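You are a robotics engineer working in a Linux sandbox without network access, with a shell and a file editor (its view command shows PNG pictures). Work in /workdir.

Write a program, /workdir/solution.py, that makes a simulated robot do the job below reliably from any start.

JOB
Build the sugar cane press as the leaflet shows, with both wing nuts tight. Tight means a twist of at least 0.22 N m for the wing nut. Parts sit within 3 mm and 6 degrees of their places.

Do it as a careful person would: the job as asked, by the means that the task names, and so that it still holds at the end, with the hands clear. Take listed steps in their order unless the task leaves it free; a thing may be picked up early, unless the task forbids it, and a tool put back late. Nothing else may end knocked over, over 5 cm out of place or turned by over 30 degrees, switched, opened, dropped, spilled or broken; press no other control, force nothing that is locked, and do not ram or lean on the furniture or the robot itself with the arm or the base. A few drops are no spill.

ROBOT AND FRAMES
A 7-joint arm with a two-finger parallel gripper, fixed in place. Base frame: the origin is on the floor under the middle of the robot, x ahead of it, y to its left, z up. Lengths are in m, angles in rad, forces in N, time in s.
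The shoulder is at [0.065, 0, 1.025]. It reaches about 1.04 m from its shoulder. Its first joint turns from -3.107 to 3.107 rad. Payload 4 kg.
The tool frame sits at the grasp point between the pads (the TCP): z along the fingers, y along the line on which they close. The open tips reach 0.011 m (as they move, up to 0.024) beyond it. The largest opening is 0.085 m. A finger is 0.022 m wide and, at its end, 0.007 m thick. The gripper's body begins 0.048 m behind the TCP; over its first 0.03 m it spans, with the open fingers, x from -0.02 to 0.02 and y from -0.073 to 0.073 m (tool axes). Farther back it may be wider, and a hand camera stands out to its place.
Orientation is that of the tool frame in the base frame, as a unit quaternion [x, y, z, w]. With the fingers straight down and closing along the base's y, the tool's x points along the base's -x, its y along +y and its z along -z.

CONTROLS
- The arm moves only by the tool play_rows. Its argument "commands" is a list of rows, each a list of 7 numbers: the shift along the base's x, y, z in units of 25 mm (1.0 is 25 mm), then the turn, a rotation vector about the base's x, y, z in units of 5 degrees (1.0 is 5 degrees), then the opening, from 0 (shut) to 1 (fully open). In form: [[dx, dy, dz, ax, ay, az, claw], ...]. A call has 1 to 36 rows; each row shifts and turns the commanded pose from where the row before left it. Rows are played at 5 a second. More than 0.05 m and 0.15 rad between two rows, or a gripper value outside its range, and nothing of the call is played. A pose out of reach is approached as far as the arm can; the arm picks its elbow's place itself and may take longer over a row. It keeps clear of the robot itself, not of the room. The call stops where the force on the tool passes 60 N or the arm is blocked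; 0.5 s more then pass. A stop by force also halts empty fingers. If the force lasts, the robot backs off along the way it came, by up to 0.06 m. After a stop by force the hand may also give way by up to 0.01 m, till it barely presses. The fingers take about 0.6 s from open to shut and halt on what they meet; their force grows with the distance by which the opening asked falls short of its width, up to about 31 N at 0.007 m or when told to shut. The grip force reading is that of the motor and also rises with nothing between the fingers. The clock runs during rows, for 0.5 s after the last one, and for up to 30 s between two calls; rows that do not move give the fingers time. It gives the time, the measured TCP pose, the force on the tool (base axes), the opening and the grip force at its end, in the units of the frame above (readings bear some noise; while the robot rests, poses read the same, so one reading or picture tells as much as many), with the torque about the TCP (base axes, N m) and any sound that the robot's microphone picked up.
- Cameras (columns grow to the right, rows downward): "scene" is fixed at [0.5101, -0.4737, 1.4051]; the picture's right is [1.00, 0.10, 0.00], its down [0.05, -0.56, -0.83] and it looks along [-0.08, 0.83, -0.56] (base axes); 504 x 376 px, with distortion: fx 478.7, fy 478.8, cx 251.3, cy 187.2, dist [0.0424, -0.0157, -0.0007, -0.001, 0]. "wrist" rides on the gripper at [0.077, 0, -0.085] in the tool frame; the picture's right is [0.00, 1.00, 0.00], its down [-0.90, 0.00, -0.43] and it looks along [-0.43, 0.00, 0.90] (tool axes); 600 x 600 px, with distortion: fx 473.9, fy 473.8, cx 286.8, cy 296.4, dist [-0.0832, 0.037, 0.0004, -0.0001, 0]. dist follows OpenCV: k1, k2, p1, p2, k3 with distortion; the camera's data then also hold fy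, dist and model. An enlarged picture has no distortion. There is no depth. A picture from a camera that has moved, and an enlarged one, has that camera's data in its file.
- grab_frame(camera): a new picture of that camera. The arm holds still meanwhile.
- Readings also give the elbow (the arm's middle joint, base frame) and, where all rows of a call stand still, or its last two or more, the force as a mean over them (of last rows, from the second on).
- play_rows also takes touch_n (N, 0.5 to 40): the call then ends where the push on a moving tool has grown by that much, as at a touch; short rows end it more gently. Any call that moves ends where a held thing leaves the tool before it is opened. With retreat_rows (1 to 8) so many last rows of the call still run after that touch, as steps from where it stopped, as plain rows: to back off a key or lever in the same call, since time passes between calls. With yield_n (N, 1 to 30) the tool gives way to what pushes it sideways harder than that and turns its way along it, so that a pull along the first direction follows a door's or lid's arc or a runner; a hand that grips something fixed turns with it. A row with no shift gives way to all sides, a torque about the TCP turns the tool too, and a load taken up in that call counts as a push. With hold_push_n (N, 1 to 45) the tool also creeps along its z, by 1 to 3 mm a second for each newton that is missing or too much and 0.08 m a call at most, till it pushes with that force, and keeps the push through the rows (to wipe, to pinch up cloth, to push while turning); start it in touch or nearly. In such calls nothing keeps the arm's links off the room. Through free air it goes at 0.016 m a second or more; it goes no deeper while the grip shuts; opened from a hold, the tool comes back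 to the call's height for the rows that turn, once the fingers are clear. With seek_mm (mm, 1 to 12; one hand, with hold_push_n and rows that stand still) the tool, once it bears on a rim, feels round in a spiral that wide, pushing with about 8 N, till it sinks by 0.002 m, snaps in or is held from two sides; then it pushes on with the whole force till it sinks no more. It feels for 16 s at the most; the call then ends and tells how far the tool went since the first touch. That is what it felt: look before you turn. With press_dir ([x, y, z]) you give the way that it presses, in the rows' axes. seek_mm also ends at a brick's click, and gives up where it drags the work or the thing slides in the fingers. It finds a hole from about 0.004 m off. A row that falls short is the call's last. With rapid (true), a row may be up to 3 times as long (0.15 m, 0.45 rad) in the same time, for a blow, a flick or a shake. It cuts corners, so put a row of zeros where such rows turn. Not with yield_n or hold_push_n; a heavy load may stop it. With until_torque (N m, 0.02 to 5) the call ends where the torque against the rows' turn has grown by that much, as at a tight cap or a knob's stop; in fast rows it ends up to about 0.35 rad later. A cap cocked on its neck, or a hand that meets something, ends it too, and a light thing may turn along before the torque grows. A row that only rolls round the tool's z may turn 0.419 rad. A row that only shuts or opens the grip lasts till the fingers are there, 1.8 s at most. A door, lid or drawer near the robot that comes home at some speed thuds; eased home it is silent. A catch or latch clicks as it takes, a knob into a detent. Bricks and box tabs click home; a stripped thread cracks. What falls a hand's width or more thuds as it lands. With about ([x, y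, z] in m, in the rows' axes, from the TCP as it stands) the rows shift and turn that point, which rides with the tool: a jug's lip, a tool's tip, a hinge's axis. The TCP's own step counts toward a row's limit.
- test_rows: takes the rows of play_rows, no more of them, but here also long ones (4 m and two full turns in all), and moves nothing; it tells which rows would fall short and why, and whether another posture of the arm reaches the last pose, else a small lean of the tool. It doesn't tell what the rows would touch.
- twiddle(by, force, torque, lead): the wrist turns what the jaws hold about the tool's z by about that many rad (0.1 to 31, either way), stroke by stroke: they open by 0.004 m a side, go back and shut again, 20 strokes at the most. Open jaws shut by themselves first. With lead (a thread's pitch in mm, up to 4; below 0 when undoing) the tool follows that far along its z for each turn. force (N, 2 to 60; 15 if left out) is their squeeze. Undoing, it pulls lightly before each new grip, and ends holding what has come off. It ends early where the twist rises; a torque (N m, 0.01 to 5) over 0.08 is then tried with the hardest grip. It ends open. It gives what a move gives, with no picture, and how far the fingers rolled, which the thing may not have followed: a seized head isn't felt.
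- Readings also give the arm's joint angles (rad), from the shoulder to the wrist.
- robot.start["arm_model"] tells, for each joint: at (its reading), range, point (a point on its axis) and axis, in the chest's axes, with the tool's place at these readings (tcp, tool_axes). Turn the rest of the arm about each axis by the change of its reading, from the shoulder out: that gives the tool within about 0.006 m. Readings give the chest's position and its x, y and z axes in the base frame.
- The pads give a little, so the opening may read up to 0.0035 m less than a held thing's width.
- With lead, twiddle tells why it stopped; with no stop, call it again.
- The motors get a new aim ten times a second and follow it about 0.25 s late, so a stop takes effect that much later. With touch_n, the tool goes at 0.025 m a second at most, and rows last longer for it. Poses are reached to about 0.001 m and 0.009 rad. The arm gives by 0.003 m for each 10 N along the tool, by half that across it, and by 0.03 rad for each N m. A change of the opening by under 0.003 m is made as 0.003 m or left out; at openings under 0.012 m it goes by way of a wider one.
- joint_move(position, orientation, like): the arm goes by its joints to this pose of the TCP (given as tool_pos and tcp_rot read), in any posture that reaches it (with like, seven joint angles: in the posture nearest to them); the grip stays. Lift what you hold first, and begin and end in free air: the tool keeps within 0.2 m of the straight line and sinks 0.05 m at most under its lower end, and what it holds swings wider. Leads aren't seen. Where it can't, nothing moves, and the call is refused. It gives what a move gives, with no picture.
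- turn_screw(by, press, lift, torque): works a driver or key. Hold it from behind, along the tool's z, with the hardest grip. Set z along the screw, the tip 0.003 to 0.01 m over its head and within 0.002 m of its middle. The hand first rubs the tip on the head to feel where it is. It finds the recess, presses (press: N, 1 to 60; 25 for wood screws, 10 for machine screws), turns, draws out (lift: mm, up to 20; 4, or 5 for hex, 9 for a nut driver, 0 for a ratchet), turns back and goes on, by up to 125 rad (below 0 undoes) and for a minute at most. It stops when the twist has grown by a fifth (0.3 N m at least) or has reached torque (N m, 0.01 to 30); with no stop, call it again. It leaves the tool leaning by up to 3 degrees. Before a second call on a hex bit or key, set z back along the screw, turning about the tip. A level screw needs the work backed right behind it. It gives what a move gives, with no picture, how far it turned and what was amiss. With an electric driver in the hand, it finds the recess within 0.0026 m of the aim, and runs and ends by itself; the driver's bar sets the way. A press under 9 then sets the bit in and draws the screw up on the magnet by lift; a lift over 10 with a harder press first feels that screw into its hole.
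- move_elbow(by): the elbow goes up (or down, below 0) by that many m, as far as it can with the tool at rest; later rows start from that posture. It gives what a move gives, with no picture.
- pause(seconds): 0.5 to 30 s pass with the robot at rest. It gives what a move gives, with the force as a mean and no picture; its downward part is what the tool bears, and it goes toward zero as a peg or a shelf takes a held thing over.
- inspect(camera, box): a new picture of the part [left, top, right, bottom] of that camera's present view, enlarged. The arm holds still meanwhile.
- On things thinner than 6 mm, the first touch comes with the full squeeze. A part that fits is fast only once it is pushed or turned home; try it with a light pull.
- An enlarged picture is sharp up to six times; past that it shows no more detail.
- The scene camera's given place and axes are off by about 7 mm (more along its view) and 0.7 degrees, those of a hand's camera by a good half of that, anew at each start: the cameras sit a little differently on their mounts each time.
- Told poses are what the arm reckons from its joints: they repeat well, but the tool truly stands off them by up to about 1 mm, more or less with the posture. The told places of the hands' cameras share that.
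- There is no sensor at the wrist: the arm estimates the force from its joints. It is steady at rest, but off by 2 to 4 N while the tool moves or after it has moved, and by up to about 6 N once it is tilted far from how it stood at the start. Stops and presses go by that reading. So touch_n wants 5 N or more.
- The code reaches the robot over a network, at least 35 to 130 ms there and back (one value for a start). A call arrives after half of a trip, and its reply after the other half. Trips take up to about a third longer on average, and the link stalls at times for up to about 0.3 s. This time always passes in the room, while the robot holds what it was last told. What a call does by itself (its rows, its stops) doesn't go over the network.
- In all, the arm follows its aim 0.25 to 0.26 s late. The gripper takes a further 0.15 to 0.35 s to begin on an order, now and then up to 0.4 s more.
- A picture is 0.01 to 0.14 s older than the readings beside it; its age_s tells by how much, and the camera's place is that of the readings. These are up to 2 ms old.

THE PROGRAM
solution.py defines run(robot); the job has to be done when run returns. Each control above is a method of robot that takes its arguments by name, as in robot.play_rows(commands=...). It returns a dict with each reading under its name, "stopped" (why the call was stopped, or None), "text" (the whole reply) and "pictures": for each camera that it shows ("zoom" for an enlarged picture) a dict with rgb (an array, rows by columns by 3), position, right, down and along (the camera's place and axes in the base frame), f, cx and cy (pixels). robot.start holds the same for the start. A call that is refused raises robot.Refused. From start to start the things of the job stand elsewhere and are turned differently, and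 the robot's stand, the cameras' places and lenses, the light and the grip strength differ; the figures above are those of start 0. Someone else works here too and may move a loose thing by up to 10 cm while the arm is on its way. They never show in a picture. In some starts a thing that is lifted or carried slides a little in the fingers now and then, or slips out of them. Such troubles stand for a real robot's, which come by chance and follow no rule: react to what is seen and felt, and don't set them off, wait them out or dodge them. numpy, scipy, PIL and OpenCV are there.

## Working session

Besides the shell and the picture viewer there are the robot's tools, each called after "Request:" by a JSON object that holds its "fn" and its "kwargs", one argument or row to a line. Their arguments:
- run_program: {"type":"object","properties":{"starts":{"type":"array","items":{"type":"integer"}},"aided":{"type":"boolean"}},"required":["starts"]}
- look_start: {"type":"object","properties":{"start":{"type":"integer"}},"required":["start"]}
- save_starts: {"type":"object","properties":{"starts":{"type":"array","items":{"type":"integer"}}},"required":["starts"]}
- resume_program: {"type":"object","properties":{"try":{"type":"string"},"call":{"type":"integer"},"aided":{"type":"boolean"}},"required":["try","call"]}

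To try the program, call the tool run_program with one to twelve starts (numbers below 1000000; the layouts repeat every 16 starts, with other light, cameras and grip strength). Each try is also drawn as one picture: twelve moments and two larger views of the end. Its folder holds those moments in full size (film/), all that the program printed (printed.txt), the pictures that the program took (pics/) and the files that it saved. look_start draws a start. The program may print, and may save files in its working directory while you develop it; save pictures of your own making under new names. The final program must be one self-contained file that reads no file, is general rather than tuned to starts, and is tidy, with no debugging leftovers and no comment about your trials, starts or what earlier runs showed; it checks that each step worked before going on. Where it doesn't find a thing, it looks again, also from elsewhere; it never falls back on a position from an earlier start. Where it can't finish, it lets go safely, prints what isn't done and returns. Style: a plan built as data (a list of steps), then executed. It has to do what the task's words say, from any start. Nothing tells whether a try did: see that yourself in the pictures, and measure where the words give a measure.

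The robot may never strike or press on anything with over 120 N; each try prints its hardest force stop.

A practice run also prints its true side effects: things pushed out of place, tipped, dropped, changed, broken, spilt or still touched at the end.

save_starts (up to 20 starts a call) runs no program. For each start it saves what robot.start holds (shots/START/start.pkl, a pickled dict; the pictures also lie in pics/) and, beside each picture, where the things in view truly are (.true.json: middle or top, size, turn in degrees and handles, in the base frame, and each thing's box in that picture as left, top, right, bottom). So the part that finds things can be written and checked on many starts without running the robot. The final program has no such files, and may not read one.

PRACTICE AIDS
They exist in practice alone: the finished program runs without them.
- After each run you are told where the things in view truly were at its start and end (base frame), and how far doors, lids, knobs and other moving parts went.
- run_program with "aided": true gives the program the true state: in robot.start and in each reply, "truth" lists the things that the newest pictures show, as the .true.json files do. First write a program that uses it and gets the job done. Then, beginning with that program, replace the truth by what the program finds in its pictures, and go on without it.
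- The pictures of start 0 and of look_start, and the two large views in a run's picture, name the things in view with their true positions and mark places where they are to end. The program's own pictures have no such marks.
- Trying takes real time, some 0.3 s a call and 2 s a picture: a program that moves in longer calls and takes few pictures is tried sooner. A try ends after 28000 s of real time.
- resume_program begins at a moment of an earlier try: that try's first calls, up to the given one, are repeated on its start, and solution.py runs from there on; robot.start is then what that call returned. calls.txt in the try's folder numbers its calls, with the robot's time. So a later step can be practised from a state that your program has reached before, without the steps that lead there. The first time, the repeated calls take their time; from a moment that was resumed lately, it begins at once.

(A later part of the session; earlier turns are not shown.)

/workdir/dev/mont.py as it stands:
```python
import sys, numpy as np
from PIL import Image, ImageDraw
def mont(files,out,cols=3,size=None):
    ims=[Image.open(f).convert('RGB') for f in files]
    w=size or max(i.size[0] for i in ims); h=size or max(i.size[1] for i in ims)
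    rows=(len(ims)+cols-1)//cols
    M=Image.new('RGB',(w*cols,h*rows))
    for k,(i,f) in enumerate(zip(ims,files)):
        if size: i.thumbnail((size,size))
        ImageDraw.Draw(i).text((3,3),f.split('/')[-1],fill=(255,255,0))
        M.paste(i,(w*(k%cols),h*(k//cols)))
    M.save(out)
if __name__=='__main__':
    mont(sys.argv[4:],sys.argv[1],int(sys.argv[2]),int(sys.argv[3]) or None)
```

```bash
cd /workdir && cat dev/log.py dev/tools.py dev/env.py dev/p1.py; ls dev; ls runs | tail -30
```

```text
import pickle as _pk, time as _tm, traceback as _tb
np.set_printoptions(precision=1,suppress=True,linewidth=200)
_S=dict(n=0,calls=0,pics=0,arm=None,t0=_tm.time(),views=[])
def show(T): return f"{T[:3,3]*1000} yaw {yaw_of(T)/DEG:.1f} lean {rotvec(swing(UP,T[:3,2]))[:2]/DEG}"
def _say(*a):
    print(f"[{_S['arm'].state['time_s']:.0f}s c{_S['calls']}]",*a)
def _draw(view,things,others=()):
    im=view.rgb.copy()
    for th in things:
        p,t=view.edges_of(th,[o for o in list(things)+list(others) if o is not th])
        for u in view.project(apply(th.T,p)): cv2.circle(im,tuple(np.round(u*16).astype(int)),14,(0,255,255) if th.kind in('base','plate','bar') else (255,0,255),-1,cv2.LINE_AA,4)
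    return im
def _snap(view,things,tag,others=()):
    cv2.imwrite(f"v{_S['calls']:04d}_{tag}.jpg",_draw(view,things,others)[...,::-1],[cv2.IMWRITE_JPEG_QUALITY,80])
def _wrap(owner,name):
    def deco(f):
        old=owner[name] if isinstance(owner,dict) else getattr(owner,name)
        new=lambda *a,**k:f(old,*a,**k)
        if isinstance(owner,dict): owner[name]=new
        else: setattr(owner,name,new)
    return deco
@_wrap(Arm,'__init__')
def _(old,s,robot): old(s,robot); _S['arm']=s
@_wrap(Arm,'call')
def _(old,s,control,**k):
    _S['calls']+=1; r=old(s,control,**k); st=s.state
    snd=[l[:160] for l in st['text'].splitlines() if any(w in l.lower() for w in('sound','heard','leant','out of reach','thud'))]
    if (r and not 'touch_n' in k) or snd or control not in('play_rows','joint_move'): _say('   call',control,'stop:',(r or '')[:90],'F',np.array(st['ft_force']),'gap',round(st['finger_gap']*1000,1),f'q3 {s.q[2]:.2f}',snd or '')
    return r
@_wrap(Arm,'look')
def _(old,s,*a):
    _S['calls']+=1; _S['pics']+=1; v=_S['view']=old(s,*a); _S['prev']=_S.get('last'); _S['last']=v
    _S['views'].append((_S['calls'],v.f,v.centre,v.told,s.T,s.gap)); return v
def _rel(s,T): return show(inv(s.bench.board.T)@T)
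@_wrap(Scout,'get_bearings')
def _(old,s):
    old(s); c=s.arm.camera; _say('bearings base',show(s.base.T),'cam',c.error[:3,3]*1000,rotvec(c.error)/DEG*10,'front',round(s.bench.front,3),'leaflet',[_rel(s,t.T) for t in s.bench.fixed[2:]])
@_wrap(Scout,'scan')
def _(old,s,*a):
    before=list(s.bench.loose); v=old(s,*a); f=lambda t:f"{t.kind}{np.round(apply(inv(s.bench.board.T),t.middle)*1000).astype(int).tolist()}t{tilt_of(t.T)/DEG:.0f}m{t.merit:.2f}"
    ch=['-'+f(t) for t in before if t not in s.bench.loose]+['+'+f(t) for t in s.bench.loose if t not in before]
    if ch: _say('  scan',' '.join(ch)); _snap(v,s.bench.loose,'scan',s.bench.built)
    return v
@_wrap(Scout,'survey')
def _(old,s,*a): old(s,*a); _say('survey',dict(Counter(t.kind for t in s.bench.loose)))
@_wrap(Scout,'study')
def _(old,s,part):
    m=part.middle; p=old(s,part); _say(f'  study {p.kind} score {p.score:.2f} moved {norm(p.middle-m)*1000:.1f} tilt {tilt_of(p.T)/DEG:.0f}',_rel(s,p.T)); _snap(_S['last'],[p],'study',s.bench.around(p)); return p
@_wrap(globals(),'plan_taking')
def _(old,arm,bench,part,seat):
    t=_tm.time(); r=old(arm,bench,part,seat)
    if r: g,up=r; _say(f"  plan w{g.width*1000:.1f} play {g.play*1000:.1f} lean {180-tilt_of(part.T@g.T)/DEG:.0f} up {up if up is None else round(between(up,UP)/DEG)} {_tm.time()-t:.1f}s")
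    else: _pk.dump(([(t.kind,t.T) for t in bench.fixed],[(t.kind,t.T) for t in bench.built],[(t.kind,t.T) for t in bench.loose if t is not part],(part.kind,part.T),seat,arm.q),open(f"stuck{_S['calls']}.pkl",'wb'))
    return r
@_wrap(globals(),'fit')
def _(old,thing,views,reaches,others=(),sure=FREE,slips=()):
    T0,m=thing.T,thing.middle; r=old(thing,views,reaches,others,sure,slips); who=sys._getframe(2).f_code.co_name
    if who=='sight_load': _S['opts'].append(thing)
    if who in('pick','track_base','sight_built') or who=='watch_base' and thing.score<0.42:
        _say(f"   {who} {thing.kind} {thing.score:.2f} shift {(thing.middle-m)*1000} turn {rotvec(thing.T@inv(T0))/DEG}"); _snap(views[-1],[thing],who,others)
    return r
import sys
@_wrap(Handler,'sight_load')
def _(old,s):
    T0,m=s.held.T,s.held.middle; _S['opts']=[]
    try: return old(s)
    finally:
        if s.held: lk=[likeness(_S['last'],t) for t in _S['opts']]; _say(f"   load {lk[0]:.2f}/{max(lk[1:]):.2f} gap {s.arm.gap*1000:.1f} shift {(s.held.middle-m)*1000} turn {rotvec(s.held.T@inv(T0))/DEG}"); _snap(_S['last'],[s.load],'load')
@_wrap(Handler,'move')
def _(old,s,*poses,**k):
    r=old(s,*poses,**k)
    if 'touch_n' in k: _say(f"   guarded{k['touch_n']} {'TOUCH' if r else 'free'} left {(s.arm.T[:3,3]-poses[-1][:3,3])*1000} F {np.array(s.arm.state['ft_force'])}")
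    elif norm(s.arm.T[:3,3]-poses[-1][:3,3])>0.002 and not r: _say('   SHORT',(s.arm.T[:3,3]-poses[-1][:3,3])*1000,s.arm.q)
    return r
@_wrap(Handler,'put_down')
def _(old,s,*up):
    p=old(s,*up); _say('  put',_rel(s,p.T)); return p
def _save(s,name):
    pack=lambda ts:[(t.kind,t.T,getattr(t,'merit',1),t.score) for t in ts]; a=s.arm; b=s.bench
    _pk.dump(dict(arm={k:v for k,v in a.__dict__.items() if k not in('robot','state','camera')},err=a.camera.error,cast=a.camera.cast,fixed=pack(b.fixed),built=pack(b.built),loose=pack(b.loose),front=b.front,held=s.held and pack([s.held]),width=s.width,calls=_S['calls'],step=_S.get('step')),open(name+'.pkl','wb'))
def _load(robot,f):
    st=_pk.load(open(f,'rb')); a=Arm.__new__(Arm); a.__dict__.update(st['arm']); a.robot=robot; a.state=robot.start; a.camera=Camera(); a.camera.error=st['err']; a.camera.cast=st['cast']; _S['arm']=a; _S['calls']=st['calls']; _S['step']=st.get('step') or 10
    def un(ps):
        out=[]
        for k,T,m,sc in ps: t=Thing(k,T); t.merit,t.score=m,sc; out.append(t)
        return out
    sc=Scout(a); fx=un(st['fixed']); b=sc.bench=Bench(fx[0]); b.fixed,b.built,b.loose,b.front=fx,un(st['built']),un(st['loose']),st['front']
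    s=Builder(a,sc); s.held=st['held'] and un(st['held'])[0]; s.width=st['width']; return s
@_wrap(Builder,'carry_out')
def _(old,s,step,wanted):
    _say('==',step.name); _S['step']=PLAN.index(step); _save(s,f"ck{_S['calls']}"); return old(s,step,wanted)
@_wrap(Builder,'recover')
def _(old,s,*a):
    _say('!! recover'); _save(s,f"rc{_S['calls']}"); return old(s,*a)
@_wrap(globals(),'filling')
def _(old,view,thing,others):
    r=old(view,thing,others)
    if sys._getframe(2).f_code.co_name=='seen_in_place': _say(f"   placed {thing.kind} {thing.score:.2f} fill {r[0]:.2f} shown {r[1]:.2f}"); _snap(view,[thing],'placed',others)
    return r
@_wrap(Builder,'seen_in_place')
def _(old,s,step,turn):
    r=old(s,step,turn); _say('   in place:',r and show(inv(s.seat(step))@r.T)); r or _snap(_S['last'],[],'notplaced'); return r
@_wrap(Builder,'sight_nut')
def _(old,s,nut):
    T=nut.T
    try: old(s,nut)
    finally: _say('   nut',show(inv(T)@nut.T),f"height {(nut.T[2,3]-s.scout.base.T[2,3])*1000-111.5:.1f}"); _snap(_S['last'],[nut],'nut')
@_wrap(Arm,'roll')
def _(old,s,angle,step,**k):
    g=s.gap; r=old(s,angle,step,**k); st=s.state
    if step<0.39: _say(f"   roll {angle:.2f} gap {g*1000:.1f}>{s.gap*1000:.1f} F {np.array(st['ft_force'])} M {np.round(st['ft_torque'],2).tolist()} q7 {s.q[6]:.2f} q3 {s.q[2]:.2f} gf {st['grip_force']}")
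    return r
@_wrap(Arm,'seek')
def _(old,s):
    p=s.T[:3,3]; old(s); _say('   SEEK',(s.T[:3,3]-p)*1000)
def _resume(path,recover=False):
    def run(robot):
        try:
            b=_load(robot,path); todo=PLAN[_S['step']:]
            if recover and b.recover(todo[0],kinds_needed(todo)): todo.pop(0)
            while todo and b.carry_out(todo[0],kinds_needed(todo)): todo.pop(0)
            b.stand_back(); print('LEFT',[s.name for s in todo])
        except Exception: print(_tb.format_exc()[-1500:])
    return run
@_wrap(globals(),'run')
def _(old,robot):
    try: old(robot)
    except Exception: print(_tb.format_exc()[-1500:])
    finally:
        _pk.dump(_S['views'],open('views.pkl','wb')); _say('END pics',_S['pics'],f"real {_tm.time()-_S['t0']:.0f}s")
import pickle, json, sys, time, glob
def draw(view,things,scale=1,others=()):
    im=cv2.resize(view.rgb,None,fx=scale,fy=scale,interpolation=cv2.INTER_CUBIC).copy()
    for th in things:
        p,t=view.edges_of(th,[o for o in list(things)+list(others) if o is not th])
        for u in view.project(apply(th.T,p)): cv2.circle(im,tuple(np.round(((u+0.5)*scale-0.5)*16).astype(int)),14,(0,255,255) if th.kind in('base','plate','bar') else (255,0,255),-1,cv2.LINE_AA,4)
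    return im
def sheet(ims,name='pics/m.png',cols=3):
    ims=list(ims); h=max(i.shape[0] for i in ims); w=max(i.shape[1] for i in ims)
    ims=[np.pad(i,((0,h-i.shape[0]),(0,w-i.shape[1]),(0,0))) for i in ims]
    while len(ims)%cols: ims.append(ims[0]*0)
    cv2.imwrite(name,np.vstack([np.hstack(ims[i:i+cols]) for i in range(0,len(ims),cols)])[...,::-1])
np.set_printoptions(precision=4,suppress=True,linewidth=160)
def load_views(f):
    out=[]
    for tag,kind,T,rgb,fl,c,told,tool,gap,err in pickle.load(open(f,'rb')):
        cam=Camera(); cam.error=err
        v=View(dict(rgb=rgb,f=fl,cx=c[0],cy=c[1],position=told[:3,3],right=told[:3,0],down=told[:3,1],along=told[:3,2]),cam,Thing('hand',tool,hand_shape(round(gap/MM))))
        v.tag,v.kind,v.guess,v.tool=tag,kind,T,tool; out.append(v)
    return out
def show(T): return f"{np.round(T[:3,3]*1000,2)} yaw {yaw_of(T)/DEG:.1f} lean {np.round(rotvec(swing(UP,T[:3,2]))[:2]/DEG,2)}"
def edge_report(thing,views,reach=0.8):
    # mean outward offset (mm) for each circle of a lathe
    out={}
    for v in views:
        T=v.fitted; th=Thing(thing.kind,T,thing.shape); tr=Trace(v,th,reach*MM,())
        if not len(tr.points): continue
        gap,w,push=tr.match(2.5); p=tr.points; rad=unit(p*[1,1,0])@T[:3,:3].T
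        for i in range(len(p)):
            key=(round(np.hypot(*p[i,:2])*1000,1),round(p[i,2]*1000,1))
            out.setdefault(key,[]).append((push[i]@rad[i]*MM,push[i]@T[:3,2]*MM,gap[i],w[i]))
    for k,a in sorted(out.items()):
        a=np.array(a)
        if len(a)<15*len(views)/3: continue
        J=a[:,:2]; w=a[:,3]; H=(J.T*w)@J; x=np.linalg.solve(H+1e-3*np.trace(H)*np.eye(2),J.T@(w*a[:,2]))
        print(k,len(a),f'w {w.mean():.2f} dr {x[0]:+.2f} dz {x[1]:+.2f}')
import glob as _g
for _f in sorted(_g.glob('/workdir/src/*.py'))+['/workdir/dev/tools.py']: exec(compile(open(_f).read(),_f,'exec'))
exec(open('dev/recl.py').read())
from multiprocessing import Pool
cv2.setNumThreads(1)
class R: Refused=Exception
SE=[('bush',a,17) for a in AXLES]+[('roller',a,18.6) for a in AXLES]+[('plate',(0,0),99.5)]+[('bush',a,99.9) for a in AXLES]+[('nut',a,111.5) for a in STUDS]+[('gear',a,119.5) for a in AXLES]+[('bar',KING,131.5)]
def test(i):
    r=pickle.load(open(recs()[i],'rb')); rb=R(); rb.start=r['start']; a=Arm(rb); tr=truth(r)
    err,cast,B,L,T=pickle.load(open(f'dev/prep{i}.pkl','rb'))
    b=Bench(Thing('board',B)); b.fixed.append(Thing('leaflet',L)); b.built=[Thing('base',T)]
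    for k,P in pickle.load(open(f'dev/found{i}.pkl','rb')):
        th=Thing(k,P); c=[t for t in tr if t['kind']==k and norm(t['c']-th.middle)<0.02]
        if k=='nut':
            if abs(apply(inv(B),th.middle)[0])>0.5 or abs(P[2,0])>0.7: continue
            cam=Camera(); cam.error,cam.cast=err,cast; r2=load(i); W=views(r2,cam); c_=th.middle
            V=[crop(r2,n,cam,c_,0.04,400) for n in range(6) if W[n].shows(W[n].project(c_),20) and not W[n].hand.hides(c_[None],W[n].eye)[0]][:3]
            th=search(V,'nut',V[0].project(c_),th.points[:,2].min(),[],[P]); sc=Scout(a); sc.bench=b; sc.settle(th,th.middle+UP,0.004)
        elif not c: continue
        elif c[0]['tilt']<3 or (k=='gear' and c[0]['tilt']>177): 
            R_=rz(yaw_of(P)); th.T=pose(c[0]['c']-R_@th.shape.middle,R_)
        b.loose.append(th)
    out=f'{i-16}:'
    for k,at,z in SE:
        seat=T@pose([at[0]*MM,at[1]*MM,z*MM]); done=False
        for p in sorted([t for t in b.loose if t.kind==k],key=lambda t:tilt_of(t.T)):
            s=''
            for n in range(4):
                t0=time.time(); pl=plan_taking(a,b,p,seat); dt=time.time()-t0
                if pl is None: s+=f' [{k} t{tilt_of(p.T)/DEG:.0f} STUCK {dt:.0f}s]'; break
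                g,up=pl; W=p.T@g.T
                if up is None:
                    s+=f' {k[:2]}'+(f'({dt:.0f}s)' if dt>3 else '')+(f'p{g.play/MM:.0f}' if g.play<0.005 else ''); done=True; break
                with b.without(p): P=resting(a,b,k,g,up,free_spots(a,b,p.middle))
                tilt=tilt_of(P)
                s+=f' <{k[:2]} t{tilt_of(p.T)/DEG:.0f} r{np.arcsin(p.T[2,0])/DEG*(k=="nut"):.0f} w{g.width/MM:.0f} l{180-tilt_of(W)/DEG:.0f}>{180-tilt_of(P@g.T)/DEG:.0f} t{abs(tilt)/DEG:.0f} {dt:.0f}s>'
                if abs(tilt)<0.6: P=pose(np.r_[P[:2,3],b.top],rz(yaw_of(P)))
                elif k=='bush': P=pose(np.r_[P[:2,3],b.top],rz(np.arctan2(P[1,2],P[0,2])))@pose([0,0,0.0085],ry(68*DEG))
                p.T=P
            out+=s
            if done: b.loose.remove(p); break
        if not done: out+=f' NO-{k}'
        b.built.append(Thing(k,seat))
    return out
if __name__=='__main__':
    with Pool(2) as p: print('\n'.join(p.map(test,[int(x) for x in sys.argv[1:]] or list(recs()),1)))
b1.py
b2.py
board0.py
build.py
c1.py
cam0.pkl
dims.py
dims2.py
ed.py
env.py
found16.pkl
found17.pkl
found18.pkl
found19.pkl
found20.pkl
found21.pkl
found22.pkl
found23.pkl
found24.pkl
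found25.pkl
found26.pkl
found27.pkl
found28.pkl
found29.pkl
found30.pkl
found31.pkl
hand.py
leaf0.py
lib0.py
lib1.py
log.py
mont.py
p1.py
p2.py
p3.py
p4.py
p5.py
prep16.pkl
prep17.pkl
prep18.pkl
prep19.pkl
prep20.pkl
prep21.pkl
prep22.pkl
prep23.pkl
prep24.pkl
prep25.pkl
prep26.pkl
prep27.pkl
prep28.pkl
prep29.pkl
prep30.pkl
prep31.pkl
r1.py
rec.py
recl.py
s1.py
s2.py
shapes0.py
stuck17.pkl
stuck31.pkl
t1.py
t2.py
t3.py
t4.py
t5.py
t6.py
t7.py
tools.py
x1.py
x2.py
x3.py
x4.py
xlib.py
026_start3
027_start3
028_start3
029_start3
030_start3
031_start3
032_start3
033_start3
034_start3
035_start3
036_start3
037_start32
037_start33
037_start34
037_start36
038_start36
039_start0
040_start0
041_start35
041_start37
041_start38
041_start39
041_start40
041_start41
041_start42
041_start43
041_start44
041_start45
041_start46
041_start47
```

```bash
cd /workdir && for s in 41 43 44; do echo "=== $s"; grep -E "^To |==|put |plan|study|survey|bearings|Not done" runs/041_start$s/printed.txt | cut -c1-170 | head -70; done
```

```text
=== 41
[40s c21] bearings base [334.8 435.2 758.2] yaw -44.8 lean [0. 0.] cam [1.6 1.9 2.5] [ 0.1 -0.9  1.3] front 0.199 leaflet ['[-264.1  244.9  -12. ] yaw -3.1 lean [ 0. -0.]
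[78s c69]   study roller score 0.52 moved 2.5 tilt 0 [-219.6 -161.7    0. ] yaw 64.1 lean [ 0.1 -0.2]
[78s c69] survey {'bush': 6, 'roller': 3, 'bar': 1, 'gear': 3, 'plate': 1, 'nut': 2}
[78s c69] == fit the lower back bush
[86s c78]   study bush score 0.61 moved 2.1 tilt 1 [-289.9  145.5    0.2] yaw -76.6 lean [-0. -1.]
[86s c78]   plan w30.0 play 6.0 lean 7 up 0 6.4s
[108s c93]   put [-270.  -17.    0.] yaw -75.0 lean [-0.  0.]
[114s c101]   study bush score 0.61 moved 0.9 tilt 1 [-269.7  -16.     0.1] yaw 45.0 lean [ 0.5 -0.8]
[114s c101]   plan w30.0 play 6.0 lean 1 up None 0.6s
[136s c122] == fit the lower left bush
[146s c133]   study bush score 0.72 moved 1.5 tilt 1 [-355.9   59.5    0.1] yaw 45.0 lean [-0.3 -0.5]
[146s c133]   plan w30.0 play 6.0 lean 1 up None 0.6s
[169s c153] == fit the lower right bush
[178s c162]   study bush score 0.62 moved 1.5 tilt 1 [-385.7  148.9    0.2] yaw 45.0 lean [ 0.6 -1.1]
[178s c162]   plan w30.0 play 6.0 lean 14 up 0 2.0s
[199s c177]   put [-270.  -17.    0.] yaw 45.0 lean [-0.  0.]
[208s c193]   study bush score 0.61 moved 0.4 tilt 1 [-270.1  -16.7    0.1] yaw 45.0 lean [-0.1 -0.7]
[208s c193]   plan w30.0 play 6.0 lean 1 up None 0.7s
[231s c214] == fit the back roller
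[238s c222]   study roller score 0.50 moved 1.0 tilt 0 [-219.2 -162.5    0. ] yaw 63.8 lean [ 0.2 -0.2]
[238s c222]   plan w9.6 play 6.0 lean 15 up 0 1.8s
[258s c237]   put [-270. -125.    0.] yaw 45.0 lean [-0.  0.]
[264s c244]   study roller score 0.53 moved 0.6 tilt 0 [-270.5 -125.     0. ] yaw 46.4 lean [ 0.2 -0.1]
[264s c244]   plan w9.6 play 6.0 lean 7 up 0 1.9s
[283s c259]   put [-270. -125.    0.] yaw 45.0 lean [-0.  0.]
[288s c266]   study roller score 0.51 moved 0.7 tilt 0 [-269.7 -125.5    0. ] yaw 46.1 lean [ 0.2 -0.2]
[288s c266]   plan w9.6 play 6.0 lean 7 up 0 1.2s
[307s c281]   put [-270. -125.    0.] yaw 45.0 lean [-0.  0.]
[313s c288]   study roller score 0.51 moved 0.4 tilt 0 [-269.6 -124.4    0. ] yaw 47.8 lean [ 0.2 -0.3]
[313s c288]   plan w9.6 play 6.0 lean 8 up 0 1.5s
[331s c303]   put [-270. -125.    0.] yaw 45.0 lean [-0.  0.]
[337s c310]   study roller score 0.51 moved 0.8 tilt 0 [-269.8 -123.9    0. ] yaw 46.3 lean [ 0.2 -0.2]
[337s c310]   plan w9.6 play 6.0 lean 7 up 0 1.6s
[356s c325]   put [-270. -125.    0.] yaw 45.0 lean [-0.  0.]
[362s c333]   study roller score 0.53 moved 0.5 tilt 0 [-269.5 -124.5    0. ] yaw 45.7 lean [ 0.1 -0.2]
[362s c333]   plan w9.6 play 6.0 lean 8 up 0 1.2s
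[381s c348]   put [-270. -125.    0.] yaw 45.0 lean [-0.  0.]
To fit the back roller: the roller won't stand upright.
[407s c369] survey {'bush': 3, 'roller': 3, 'bar': 1, 'gear': 3, 'plate': 1, 'nut': 2}
[419s c378]   study roller score 0.53 moved 0.5 tilt 0 [-270.  -124.2    0. ] yaw 46.0 lean [ 0.3 -0. ]
[419s c378]   plan w9.6 play 6.0 lean 7 up 0 1.2s
[438s c393]   put [-270. -125.    0.] yaw 45.0 lean [-0.  0.]
[444s c400]   study roller score 0.51 moved 0.6 tilt 0 [-269.2 -124.9    0. ] yaw 46.6 lean [ 0.2 -0.1]
[444s c400]   plan w9.6 play 6.0 lean 7 up 0 2.0s
[463s c415]   put [-270. -125.    0.] yaw 45.0 lean [-0.  0.]
[470s c422]   study roller score 0.52 moved 0.4 tilt 0 [-269.3 -125.     0. ] yaw 46.9 lean [ 0.1 -0.2]
[470s c422]   plan w9.6 play 6.0 lean 8 up 0 1.7s
[490s c437]   put [-270. -125.    0.] yaw 45.0 lean [-0.  0.]
[495s c444]   study roller score 0.50 moved 0.1 tilt 0 [-269.8 -124.9    0. ] yaw 45.5 lean [ 0.2 -0.2]
[495s c444]   plan w9.6 play 6.0 lean 8 up 0 1.2s
[514s c459]   put [-270. -125.    0.] yaw 45.0 lean [-0.  0.]
[521s c467]   study roller score 0.52 moved 0.4 tilt 0 [-269.5 -124.5    0. ] yaw 45.0 lean [ 0.2 -0.2]
[521s c467]   plan w9.6 play 6.0 lean 7 up 0 1.9s
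[540s c482]   put [-270. -125.    0.] yaw 45.0 lean [-0.  0.]
[545s c490]   study roller score 0.51 moved 0.8 tilt 0 [-269.1 -124.3    0. ] yaw 47.0 lean [ 0.1 -0.2]
[545s c490]   plan w9.6 play 6.0 lean 8 up 0 1.9s
[564s c506]   put [-270. -125.    0.] yaw 45.0 lean [-0.  0.]
To fit the back roller: the roller won't stand upright.
[591s c527] survey {'bush': 3, 'roller': 3, 'bar': 1, 'gear': 3, 'plate': 1, 'nut': 2}
[604s c535]   study roller score 0.50 moved 1.0 tilt 0 [-269.  -124.9    0. ] yaw 132.6 lean [ 0.3 -0.1]
[604s c535]   plan w9.6 play 6.0 lean 7 up 0 1.1s
[624s c550]   put [-270. -125.    0.] yaw 125.0 lean [-0.  0.]
[630s c557]   study roller score 0.53 moved 1.1 tilt 0 [-269.4 -125.9    0. ] yaw 120.5 lean [ 0.1 -0.1]
[630s c557]   plan w9.6 play 6.0 lean 8 up 0 1.0s
[649s c572]   put [-270. -125.    0.] yaw 125.0 lean [-0.  0.]
[654s c579]   study roller score 0.53 moved 0.7 tilt 0 [-269.9 -124.2    0. ] yaw 121.7 lean [ 0.1 -0.2]
[654s c579]   plan w9.6 play 6.0 lean 7 up 0 1.5s
[672s c594]   put [-270. -125.    0.] yaw 125.0 lean [-0.  0.]
[678s c601]   study roller score 0.52 moved 0.4 tilt 0 [-270.1 -124.6    0. ] yaw 121.4 lean [ 0.1 -0.1]
[678s c601]   plan w9.6 play 6.0 lean 8 up 0 1.0s
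=== 43
[36s c20] bearings base [408.6 369.8 756.1] yaw -44.5 lean [0. 0.] cam [-1.5  0.1  0.5] [ 0.3 -3.8  0.6] front 0.201 leaflet ['[-216.3  249.8  -12. ] yaw -7.0 lean [ 0. -
[80s c99]   study roller score 0.51 moved 3.1 tilt 91 [-172.   100.5   22.1] yaw 112.0 lean [-80.9  42.3]
[88s c111]   study roller score 0.53 moved 2.1 tilt 0 [-272.4 -160.1    0. ] yaw 119.8 lean [-0.2  0.2]
[167s c233] survey {'bush': 6, 'roller': 3, 'plate': 1, 'bar': 1, 'gear': 3, 'nut': 2}
[167s c233] == fit the lower back bush
[179s c246]   study bush score 0.47 moved 5.3 tilt 1 [-236.7  119.8    0.2] yaw 44.3 lean [0.2 1. ]
[179s c246]   plan w30.0 play 6.0 lean 1 up None 1.3s
[205s c268] == fit the lower left bush
[217s c289]   study bush score 0.55 moved 2.7 tilt 1 [-267.9   12.7    0.1] yaw 44.3 lean [-0.7 -0.2]
[217s c289]   plan w30.0 play 6.0 lean 1 up None 0.6s
To fit the lower left bush: the bush sits badly in the fingers.
[235s c305]   put [-270.   37.    0.] yaw 44.3 lean [-0.  0.]
[258s c367] survey {'bush': 5, 'roller': 3, 'plate': 1, 'bar': 1, 'gear': 3, 'nut': 2}
[283s c384]   study bush score 0.72 moved 1.9 tilt 0 [-271.8   37.9    0.1] yaw 44.3 lean [0.1 0.4]
[283s c384]   plan w30.0 play 6.0 lean 0 up None 0.7s
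[305s c404] == fit the lower right bush
[317s c426]   study bush score 0.71 moved 2.8 tilt 1 [-241.3  -94.     0.1] yaw 44.3 lean [-0.1  0.6]
[317s c426]   plan w30.0 play 6.0 lean 1 up None 0.5s
To fit the lower right bush: the bush sits badly in the fingers.
[340s c445]   put [190.  37.  -0.] yaw 4.3 lean [-0.  0.]
[405s c551]   study roller score 0.44 moved 1.5 tilt 0 [-273.  -160.2    0. ] yaw 25.8 lean [-0.2  0.1]
[405s c551] survey {'bush': 4, 'roller': 3, 'plate': 1, 'bar': 1, 'gear': 3, 'nut': 23}
[421s c577]   study bush score 0.42 moved 0.7 tilt 0 [189.8  37.6   0. ] yaw 4.3 lean [ 0.1 -0.1]
[421s c577]   plan w30.0 play 6.0 lean 0 up None 1.0s
[443s c597] == fit the back roller
[452s c609]   study roller score 0.45 moved 0.2 tilt 0 [-272.7 -160.1    0. ] yaw 25.3 lean [-0.1 -0. ]
[452s c609]   plan w9.6 play 6.0 lean 15 up 0 4.1s
[472s c624]   put [-270. -125.    0.] yaw 24.3 lean [-0.  0.]
[480s c638]   study roller score 0.51 moved 1.0 tilt 0 [-271.1 -125.2    0. ] yaw 25.6 lean [-0.3  0.1]
[480s c638]   plan w9.6 play 6.0 lean 8 up 0 1.3s
[500s c653]   put [-290. -107.    0.] yaw 44.3 lean [-0.  0.]
[509s c671]   study roller score 0.48 moved 0.6 tilt 0 [-290.6 -107.     0. ] yaw 45.5 lean [-0.1  0.1]
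[509s c671]   plan w9.6 play 6.0 lean 8 up 0 1.7s
[528s c686]   put [-290.  -89.    0.] yaw 44.3 lean [-0.  0.]
[538s c706]   study roller score 0.51 moved 1.1 tilt 0 [-291.2  -89.1    0. ] yaw 49.0 lean [-0.   0.1]
[538s c706]   plan w9.6 play 6.0 lean 7 up 0 1.4s
[557s c721]   put [-270.  -89.    0.] yaw 44.3 lean [-0.  0.]
[566s c737]   study roller score 0.51 moved 2.1 tilt 0 [-271.4  -87.5    0. ] yaw 47.9 lean [-0.1  0.1]
[566s c737]   plan w9.6 play 6.0 lean 7 up 0 1.4s
[584s c752]   put [-270.  -89.    0.] yaw 44.3 lean [-0.  0.]
[592s c765]   study roller score 0.52 moved 0.7 tilt 0 [-270.4  -88.5    0. ] yaw 48.2 lean [-0.1  0. ]
[592s c765]   plan w9.6 play 6.0 lean 8 up 0 1.4s
[610s c780]   put [-270.  -89.    0.] yaw 44.3 lean [-0.  0.]
To fit the back roller: the roller won't stand upright.
[639s c830] survey {'bush': 3, 'roller': 3, 'plate': 1, 'bar': 1, 'gear': 3, 'nut': 23}
[662s c848]   study roller score 0.49 moved 1.7 tilt 0 [-271.4  -90.     0. ] yaw 47.9 lean [-0.   0.1]
[662s c848]   plan w9.6 play 6.0 lean 7 up 0 1.5s
[682s c863]   put [-270.  -89.    0.] yaw 44.3 lean [-0.  0.]
[691s c879]   study roller score 0.50 moved 0.2 tilt 0 [-270.1  -89.2    0. ] yaw 51.3 lean [0.  0.2]
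[691s c879]   plan w9.6 play 6.0 lean 7 up 0 1.4s
[709s c894]   put [-270.  -89.    0.] yaw 44.3 lean [-0.  0.]
[718s c908]   study roller score 0.49 moved 0.7 tilt 0 [-270.4  -89.5    0. ] yaw 51.4 lean [0.1 0.2]
[718s c908]   plan w9.6 play 6.0 lean 7 up 0 1.6s
[736s c923]   put [-270.  -89.    0.] yaw 44.3 lean [-0.  0.]
[744s c937]   study roller score 0.51 moved 1.1 tilt 0 [-271.1  -89.2    0. ] yaw 46.3 lean [-0.  0.]
[744s c937]   plan w9.6 play 6.0 lean 8 up 0 1.3s
[763s c952]   put [-270.  -89.    0.] yaw 44.3 lean [-0.  0.]
[771s c966]   study roller score 0.51 moved 0.5 tilt 0 [-269.7  -89.4    0. ] yaw 51.6 lean [-0.   0.1]
[771s c966]   plan w9.6 play 6.0 lean 7 up 0 1.4s
[789s c981]   put [-270.  -89.    0.] yaw 44.3 lean [-0.  0.]
[798s c997]   study roller score 0.48 moved 1.6 tilt 0 [-270.3  -90.5    0. ] yaw 51.6 lean [0.1 0.3]
[798s c997]   plan w9.6 play 6.0 lean 7 up 0 1.3s
[815s c1012]   put [-270.  -89.    0.] yaw 44.3 lean [-0.  0.]
To fit the back roller: the roller won't stand upright.
[869s c1097]   study nut score 0.50 moved 0.8 tilt 91 [ 374.6 -132.7    8.6] yaw 121.2 lean [-69.4  58.4]
[869s c1097] survey {'bush': 3, 'roller': 3, 'plate': 1, 'bar': 1, 'gear': 3, 'nut': 24}
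[885s c1112]   study roller score 0.49 moved 0.9 tilt 0 [-270.8  -89.7    0. ] yaw 45.6 lean [-0.   0.1]
[885s c1112]   plan w9.6 play 6.0 lean 7 up 0 1.6s
[905s c1127]   put [-270.  -89.    0.] yaw 44.3 lean [-0.  0.]
[917s c1145]   study roller score 0.51 moved 1.3 tilt 0 [-268.7  -89.2    0. ] yaw 49.0 lean [-0.  0.]
=== 44
[35s c20] bearings base [345.5 427.3 758.1] yaw 153.6 lean [0. 0.] cam [ 0.8  3.2 -6.3] [-1.4  1.1 -1.6] front 0.199 leaflet ['[-270.4  214.2  -12. ] yaw 7.0 lean [ 0. -0
[78s c93]   study roller score 0.52 moved 0.6 tilt 0 [-199.7   61.1    0. ] yaw 91.7 lean [0.1 0.2]
[411s c598] survey {'bush': 6, 'roller': 3, 'bar': 1, 'gear': 3, 'nut': 5, 'plate': 1}
[411s c598] == fit the lower back bush
[429s c607]   study bush score 0.72 moved 0.2 tilt 1 [-233.6  137.9    0.1] yaw 45.0 lean [-0.5 -0.4]
[429s c607]   plan w30.0 play 6.0 lean 1 up None 2.0s
[451s c628] == fit the lower left bush
[459s c639]   study bush score 0.60 moved 0.2 tilt 1 [-249.3  -70.     0.1] yaw -15.0 lean [ 0.  -0.8]
[459s c639]   plan w30.0 play 6.0 lean 1 up None 0.8s
[482s c659] == fit the lower right bush
[492s c672]   study bush score 0.68 moved 0.4 tilt 0 [-354.5   -1.     0. ] yaw -35.2 lean [-0.2  0.2]
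[492s c672]   plan w30.0 play 6.0 lean 0 up None 2.2s
[515s c693] == fit the back roller
[525s c704]   study roller score 0.48 moved 3.0 tilt 0 [-200.2   61.     3. ] yaw 88.3 lean [0.2 0.1]
[525s c704]   plan w9.6 play 6.0 lean 0 up None 0.5s
[549s c724] == fit the left roller
[563s c757]   study roller score 0.51 moved 0.6 tilt 0 [-278.3   54.     0. ] yaw 67.2 lean [0.2 0.1]
[563s c757]   plan w9.6 play 6.0 lean 0 up None 0.3s
[586s c777] == fit the right roller
To fit the right roller: no roller is in sight.
[655s c899] survey {'bush': 3, 'bar': 1, 'gear': 3, 'nut': 8, 'plate': 1, 'roller': 1}
[673s c913]   study roller score 0.49 moved 0.9 tilt 0 [-128.2 -180.8  -12. ] yaw 52.4 lean [-0.4 -0.1]
[673s c913]   plan w9.6 play 6.0 lean 23 up 0 1.3s
[695s c929]   put [-270.  -89.    0.] yaw 105.0 lean [-0.  0.]
[702s c941]   study roller score 0.48 moved 2.1 tilt 0 [-271.9  -89.6    0. ] yaw 100.6 lean [0.2 0. ]
[702s c941]   plan w9.6 play 6.0 lean 0 up None 0.3s
[726s c962] == fit the top plate
[746s c1002]   study plate score 0.74 moved 1.4 tilt 0 [270.5 115.1   8.7] yaw -0.1 lean [0.  0.2]
[746s c1002]   plan w68.0 play 6.0 lean 0 up None 0.0s
[778s c1021] == fit the upper back bush
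[789s c1033]   study bush score 0.50 moved 0.5 tilt 0 [-278.9 -158.     0.1] yaw 45.0 lean [-0.1 -0.4]
[789s c1033]   plan w30.0 play 6.0 lean 0 up None 1.0s
[814s c1052] == fit the upper left bush
[825s c1067]   study bush score 0.70 moved 0.7 tilt 0 [-372.3  119.     0.1] yaw 45.0 lean [-0.2 -0.3]
[825s c1067]   plan w30.0 play 6.0 lean 7 up 0 2.3s
[847s c1083]   put [-270.  -17.    0.] yaw 45.0 lean [-0.  0.]
[858s c1105]   study bush score 0.69 moved 1.2 tilt 1 [-270.6  -16.     0.1] yaw -35.2 lean [-0.1 -0.6]
[858s c1105]   plan w30.0 play 6.0 lean 1 up None 0.6s
[883s c1124] == fit the upper right bush
[892s c1134]   study bush score 0.66 moved 0.6 tilt 1 [-326.4 -158.1    0.1] yaw -14.9 lean [-0.3  0.7]
[892s c1134]   plan w30.0 play 6.0 lean 1 up None 0.7s
[918s c1153] == put on the left wing nut
To put on the left wing nut: what looked like a nut is none.
[967s c1220] survey {'bar': 1, 'gear': 3, 'nut': 8}
[983s c1230]   study nut score 0.55 moved 0.2 tilt 89 [ 218.1 -120.6    8.4] yaw -61.5 lean [ 65.5 -60.9]
[983s c1230]   plan w11.9 play 6.0 lean 8 up 35 4.1s
[1010s c1247]   put [ 390. -125.    0.] yaw -115.0 lean [-0.  0.]
[1020s c1264]   study nut score 0.54 moved 2.2 tilt 1 [ 391.9 -126.     0.1] yaw 67.3 lean [ 0.5 -0.2]
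[1020s c1264]   plan w37.5 play 6.0 lean 1 up None 1.1s
[1045s c1282] == put on the right wing nut
[1053s c1294]   study nut score 0.54 moved 3.1 tilt 89 [192.9  63.5   8.4] yaw -45.3 lean [ 80.3 -38.6]
To put on the right wing nut: there is no way to take the nut.
[1097s c1332] survey {'bar': 1, 'gear': 3, 'nut': 6}
[1109s c1344]   study nut score 0.56 moved 0.5 tilt 92 [193.   63.1   8.8] yaw -46.3 lean [ 82.2 -40.6]
To put on the right wing nut: there is no way to take the nut.
[1150s c1383] survey {'bar': 1, 'gear': 3, 'nut': 6}
[1164s c1403]   study nut score 0.49 moved 2.7 tilt 89 [193.3  63.4   8.4] yaw -45.3 lean [ 79.5 -38.8]
To put on the right wing nut: there is no way to take the nut.
[1208s c1439] survey {'bar': 1, 'gear': 3, 'nut': 6}
To put on the right wing nut: what looked like a nut is none.
[1253s c1498] survey {'bar': 1, 'gear': 3, 'nut': 5}
[1267s c1511]   study nut score 0.60 moved 0.2 tilt 91 [192.8  62.9   8.6] yaw -45.1 lean [ 81.3 -40.3]
To put on the right wing nut: there is no way to take the nut.
[1329s c1564] survey {'bar': 1, 'gear': 3, 'nut': 6}
To put on the right wing nut: the nut is not where it was seen.
[1368s c1610] survey {'bar': 1, 'gear': 3, 'nut': 5}
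[1381s c1621]   study nut score 0.59 moved 0.1 tilt 89 [192.7  63.    8.4] yaw -46.6 lean [ 80.3 -39.4]
To put on the right wing nut: there is no way to take the nut.
[1441s c1669] survey {'bar': 1, 'gear': 3, 'nut': 5}
[1465s c1684]   study nut score 0.60 moved 0.3 tilt 91 [192.9  62.9   8.7] yaw -46.4 lean [ 81.9 -40. ]
```

```bash
cd /workdir && ls runs/041_start44 | head -20; ls runs/041_start44/*.pkl; ls runs/041_start41/*.png runs/041_start41/film | head -30; ls shots
```

```text
calls.txt
ck1021.pkl
ck1052.pkl
ck1124.pkl
ck1153.pkl
ck1282.pkl
ck598.pkl
ck628.pkl
ck659.pkl
ck693.pkl
ck724.pkl
ck777.pkl
ck962.pkl
film
film.png
pics
printed.txt
rc1165.pkl
rc1294.pkl
rc1344.pkl
runs/041_start44/ck1021.pkl
runs/041_start44/ck1052.pkl
runs/041_start44/ck1124.pkl
runs/041_start44/ck1153.pkl
runs/041_start44/ck1282.pkl
runs/041_start44/ck598.pkl
runs/041_start44/ck628.pkl
runs/041_start44/ck659.pkl
runs/041_start44/ck693.pkl
runs/041_start44/ck724.pkl
runs/041_start44/ck777.pkl
runs/041_start44/ck962.pkl
runs/041_start44/rc1165.pkl
runs/041_start44/rc1294.pkl
runs/041_start44/rc1344.pkl
runs/041_start44/rc1403.pkl
runs/041_start44/rc1456.pkl
runs/041_start44/rc1511.pkl
runs/041_start44/rc1573.pkl
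runs/041_start44/rc1621.pkl
runs/041_start44/rc777.pkl
runs/041_start44/stuck1294.pkl
runs/041_start44/stuck1344.pkl
runs/041_start44/stuck1403.pkl
runs/041_start44/stuck1511.pkl
runs/041_start44/stuck1621.pkl
runs/041_start44/stuck1684.pkl
runs/041_start44/views.pkl
runs/041_start41/film.png

runs/041_start41/film:
00_0s.png
01_57s.png
02_108s.png
03_159s.png
04_248s.png
05_387s.png
06_596s.png
07_776s.png
08_957s.png
09_1119s.png
10_1380s.png
11_1642s.png
0
1
10
100
1001
11
12
13
14
15
16
17
18
2
25
27
3
31
4
41
5
5003
6
7
8
9
```

View /workdir/runs/041_start44/film.png

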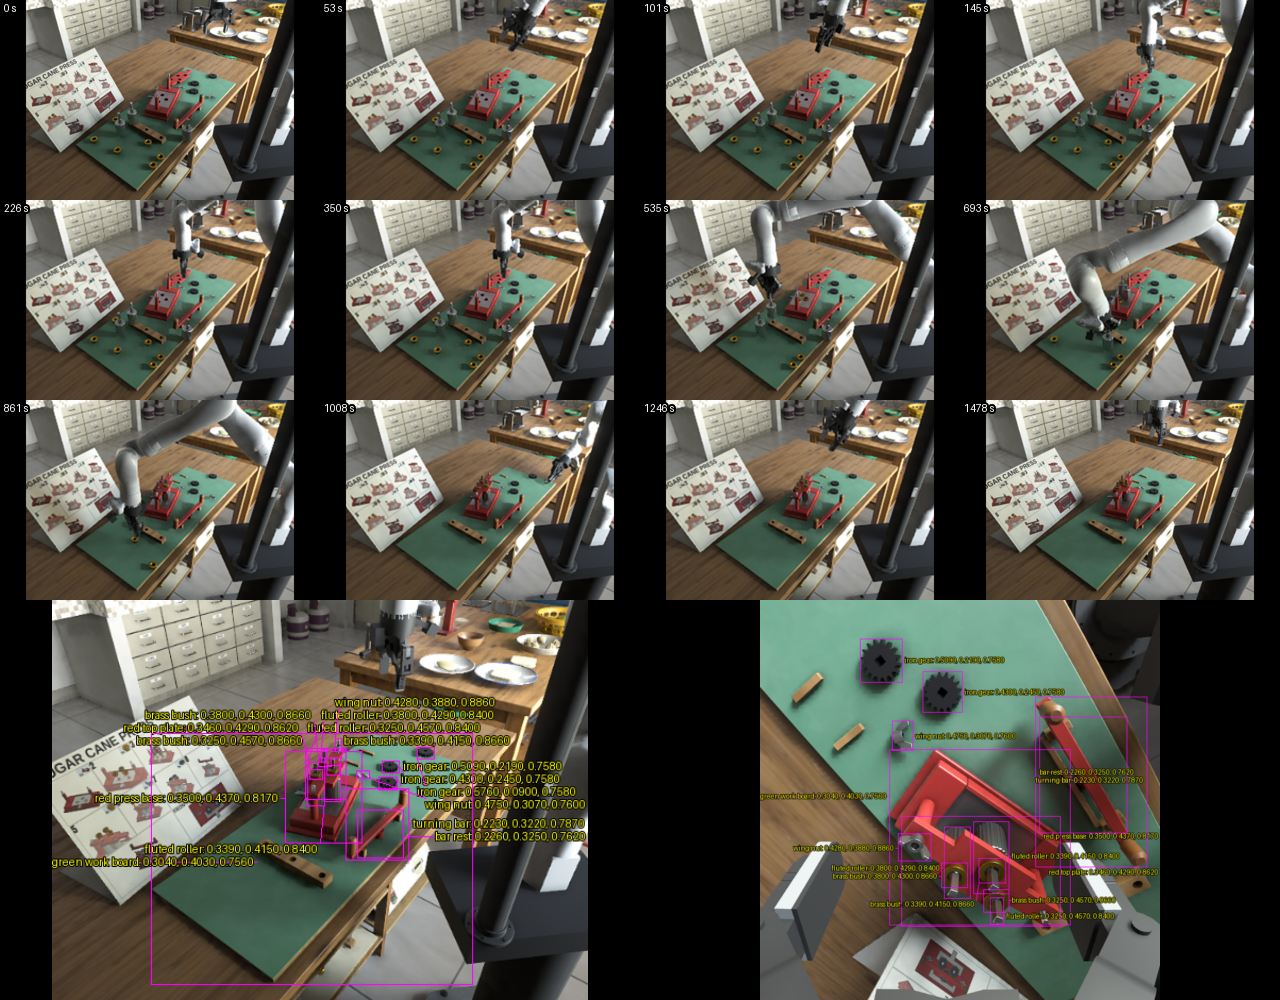

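```bash
cd /workdir && cat dev/p4.py dev/p5.py; grep -E "scan" runs/041_start44/printed.txt | cut -c1-250 | head -60
```

```text
src=open('dev/p1.py').read().replace("if pl is None: s+=","if pl is None: pickle.dump(([(t.kind,t.T) for t in b.fixed],[(t.kind,t.T) for t in b.built],[(t.kind,t.T) for t in b.loose if t is not p],(p.kind,p.T),seat,a.q),open(f'dev/stuck{i}.pkl','wb')); s+=")
exec(src)
exec(open('dev/recl.py').read())
class R: Refused=Exception
def stuck(f,i=17):
    r=pickle.load(open(recs()[i],'rb')); rb=R(); rb.start=r['start']; a=Arm(rb)
    fx,bu,lo,(k,P),seat,q=pickle.load(open(f,'rb'))
    b=Bench(Thing(*fx[0])); b.fixed=[Thing(*t) for t in fx]; b.built=[Thing(*t) for t in bu]; b.loose=[Thing(*t) for t in lo]
    return a,b,Thing(k,P),seat
if __name__=='__main__':
  for i in (17,31):
    a,b,p,seat=stuck(f'dev/stuck{i}.pkl',i)
    print(i,show(inv(b.board.T)@p.T),'dist',norm((p.middle-a.shoulder)[:2]),[(t.kind,round(t.distance(p.points).min()*1000)) for t in b.things if t.distance(p.points).min()<0.06])
    for pi in pinches(a,p):
        if pi.fitting:
            T=p.T@pi.T; print(' fitting',pi.effort,a.joints(T),norm(a.wrist(T)),pi.best_grip(a,b,None)[0],[round(b.hand_room(shifted(T,UP*d*MM),g)*1000,1) for d in (0,2,4,6,8) for g in (0.0375,0.0435)])
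[11s c6]   scan +bar[-15, -107, 33]t0m0.61
[15s c8]   scan +plate[255, 130, 12]t0m0.69
[41s c33]   scan +bush[-279, -158, 10]t1m0.69 +bush[-326, -158, 10]t1m0.64 +bush[-234, 138, 10]t0m0.69 +bush[-355, -1, 10]t0m0.62 +bush[-373, 119, 10]t1m0.68 +bush[-250, -70, 10]t1m0.64 +roller[-199, 61, 64]t1m0.31 +roller[-279, 54, 64]t0m0.36
[48s c56]   scan +bar[0, -115, 36]t0m0.60 +gear[276, 16, 6]t0m0.46 +gear[201, -22, 6]t1m0.55 +nut[209, -126, 8]t93m0.48 +nut[186, 55, 8]t92m0.44
[58s c64]   scan +plate[269, 116, 15]t0m0.70 +gear[413, -29, 9]t8m0.53
[67s c89]   scan +nut[37, -94, 19]t130m0.22 +nut[-55, -99, 14]t130m0.25
[88s c116]   scan -nut[37, -94, 19]t130m0.22 -nut[-55, -99, 14]t130m0.25 +nut[321, -80, 9]t96m0.27
[103s c154]   scan +nut[186, 55, 8]t92m0.49 +nut[186, 55, 8]t92m0.29 +nut[186, 55, 8]t92m0.28 +nut[186, 55, 8]t92m0.29 +nut[186, 55, 8]t92m0.29 +nut[186, 55, 8]t92m0.29 +nut[186, 55, 8]t92m0.29
[113s c164]   scan -nut[321, -80, 9]t96m0.27
[122s c194]   scan +nut[185, 55, 8]t92m0.31 +nut[185, 55, 8]t91m0.31 +nut[185, 55, 8]t91m0.31 +nut[185, 55, 8]t91m0.30 +nut[185, 55, 8]t92m0.31 +nut[185, 55, 8]t91m0.31 +nut[185, 55, 8]t91m0.32 +nut[185, 55, 8]t92m0.30 +nut[185, 55, 8]t92m0.30 +nut[1
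[184s c257]   scan +nut[185, 55, 8]t91m0.33 +nut[185, 55, 8]t91m0.32
[411s c598]   scan +roller[-128, -180, 52]t3m0.33
[424s c603]   scan +nut[21, 230, -4]t90m0.25
[521s c700]   scan -nut[21, 230, -4]t90m0.25
[552s c753]   scan -roller[-128, -180, 52]t3m0.33 +nut[-47, -94, 19]t129m0.23 +nut[-67, -94, 19]t129m0.25
[596s c806]   scan -nut[-47, -94, 19]t129m0.23 -nut[-67, -94, 19]t129m0.25
[630s c856]   scan +nut[189, 53, 9]t92m0.44 +nut[188, 53, 8]t92m0.32 +nut[188, 53, 8]t92m0.33
[655s c899]   scan +roller[-128, -180, 52]t3m0.34
[666s c909]   scan +nut[150, -143, 14]t44m0.25
[733s c998]   scan -nut[209, -126, 8]t93m0.48 -nut[150, -143, 14]t44m0.25
[819s c1063]   scan +nut[-497, 273, -2]t94m0.29
[849s c1101]   scan +nut[-118, -101, 12]t129m0.22
[889s c1130]   scan -nut[-118, -101, 12]t129m0.22
[948s c1201]   scan +nut[211, -128, 8]t90m0.47
[967s c1220]   scan -nut[-497, 273, -2]t94m0.29 +nut[-493, 128, 6]t82m0.24
[1048s c1290]   scan +nut[403, -66, 9]t86m0.26
[1077s c1309]   scan +nut[320, -61, 16]t64m0.38 +nut[344, -35, 14]t65m0.23
[1087s c1314]   scan -nut[-493, 128, 6]t82m0.24
[1097s c1332]   scan -nut[403, -66, 9]t86m0.26 -nut[320, -61, 16]t64m0.38 -nut[344, -35, 14]t65m0.23
[1131s c1363]   scan +nut[286, -85, 12]t64m0.26 +nut[372, 27, 14]t64m0.35 +nut[306, -59, 15]t66m0.27 +nut[291, -76, 16]t64m0.32
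[1150s c1383]   scan -nut[286, -85, 12]t64m0.26 -nut[372, 27, 14]t64m0.35 -nut[306, -59, 15]t66m0.27 -nut[291, -76, 16]t64m0.32
[1187s c1418]   scan +nut[364, -44, 15]t63m0.35
[1208s c1439]   scan -nut[364, -44, 15]t63m0.35
[1234s c1475]   scan +nut[458, 58, 3]t63m0.29
[1253s c1498]   scan -nut[458, 58, 3]t63m0.29
[1261s c1507]   scan +nut[10, 289, -4]t94m0.22
[1298s c1532]   scan +nut[-571, -190, 1]t68m0.23
[1306s c1546]   scan -nut[10, 289, -4]t94m0.22
[1329s c1564]   scan -nut[-571, -190, 1]t68m0.23 +nut[-232, -115, 10]t84m0.26
[1339s c1573]   scan -nut[-232, -115, 10]t84m0.26
[1410s c1640]   scan +nut[-568, -190, 4]t68m0.24
[1441s c1669]   scan -nut[-568, -190, 4]t68m0.24
```

```bash
cd /workdir && ls runs/041_start44/v0*scan* runs/041_start44/v1*scan* | tr '\n' ' '; python3 dev/mont.py pics/m.png 3 520 runs/041_start44/v0056_scan.jpg runs/041_start44/v0089_scan.jpg runs/041_start44/v0154_scan.jpg runs/041_start44/v0753_scan.jpg runs/041_start44/v1309_scan.jpg runs/041_start44/v1363_scan.jpg; ls runs/041_start44/pics | wc -l;  ls runs/041_start44/pics | head
```

```text
runs/041_start44/v0006_scan.jpg runs/041_start44/v0008_scan.jpg runs/041_start44/v0033_scan.jpg runs/041_start44/v0056_scan.jpg runs/041_start44/v0064_scan.jpg runs/041_start44/v0089_scan.jpg runs/041_start44/v0116_scan.jpg runs/041_start44/v0154_scan.jpg runs/041_start44/v0164_scan.jpg runs/041_start44/v0194_scan.jpg runs/041_start44/v0257_scan.jpg runs/041_start44/v0598_scan.jpg runs/041_start44/v0603_scan.jpg runs/041_start44/v0700_scan.jpg runs/041_start44/v0753_scan.jpg runs/041_start44/v0806_scan.jpg runs/041_start44/v0856_scan.jpg runs/041_start44/v0899_scan.jpg runs/041_start44/v0909_scan.jpg runs/041_start44/v0998_scan.jpg runs/041_start44/v1063_scan.jpg runs/041_start44/v1101_scan.jpg runs/041_start44/v1130_scan.jpg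 runs/041_start44/v1201_scan.jpg runs/041_start44/v1220_scan.jpg runs/041_start44/v1290_scan.jpg runs/041_start44/v1309_scan.jpg runs/041_start44/v1314_scan.jpg runs/041_start44/v1332_scan.jpg runs/041_start44/v1363_scan.jpg runs/041_start44/v1383_scan.jpg runs/041_start44/v1418_scan.jpg runs/041_start44/v1439_scan.jpg runs/041_start44/v1475_scan.jpg runs/041_start44/v1498_scan.jpg runs/041_start44/v1507_scan.jpg runs/041_start44/v1532_scan.jpg runs/041_start44/v1546_scan.jpg runs/041_start44/v1564_scan.jpg runs/041_start44/v1573_scan.jpg runs/041_start44/v1640_scan.jpg runs/041_start44/v1669_scan.jpg 2332
000_scene.json
000_scene.png
000_wrist.json
000_wrist.png
004_zoom.json
004_zoom.png
005_zoom.json
005_zoom.png
007_zoom.json
007_zoom.png
```

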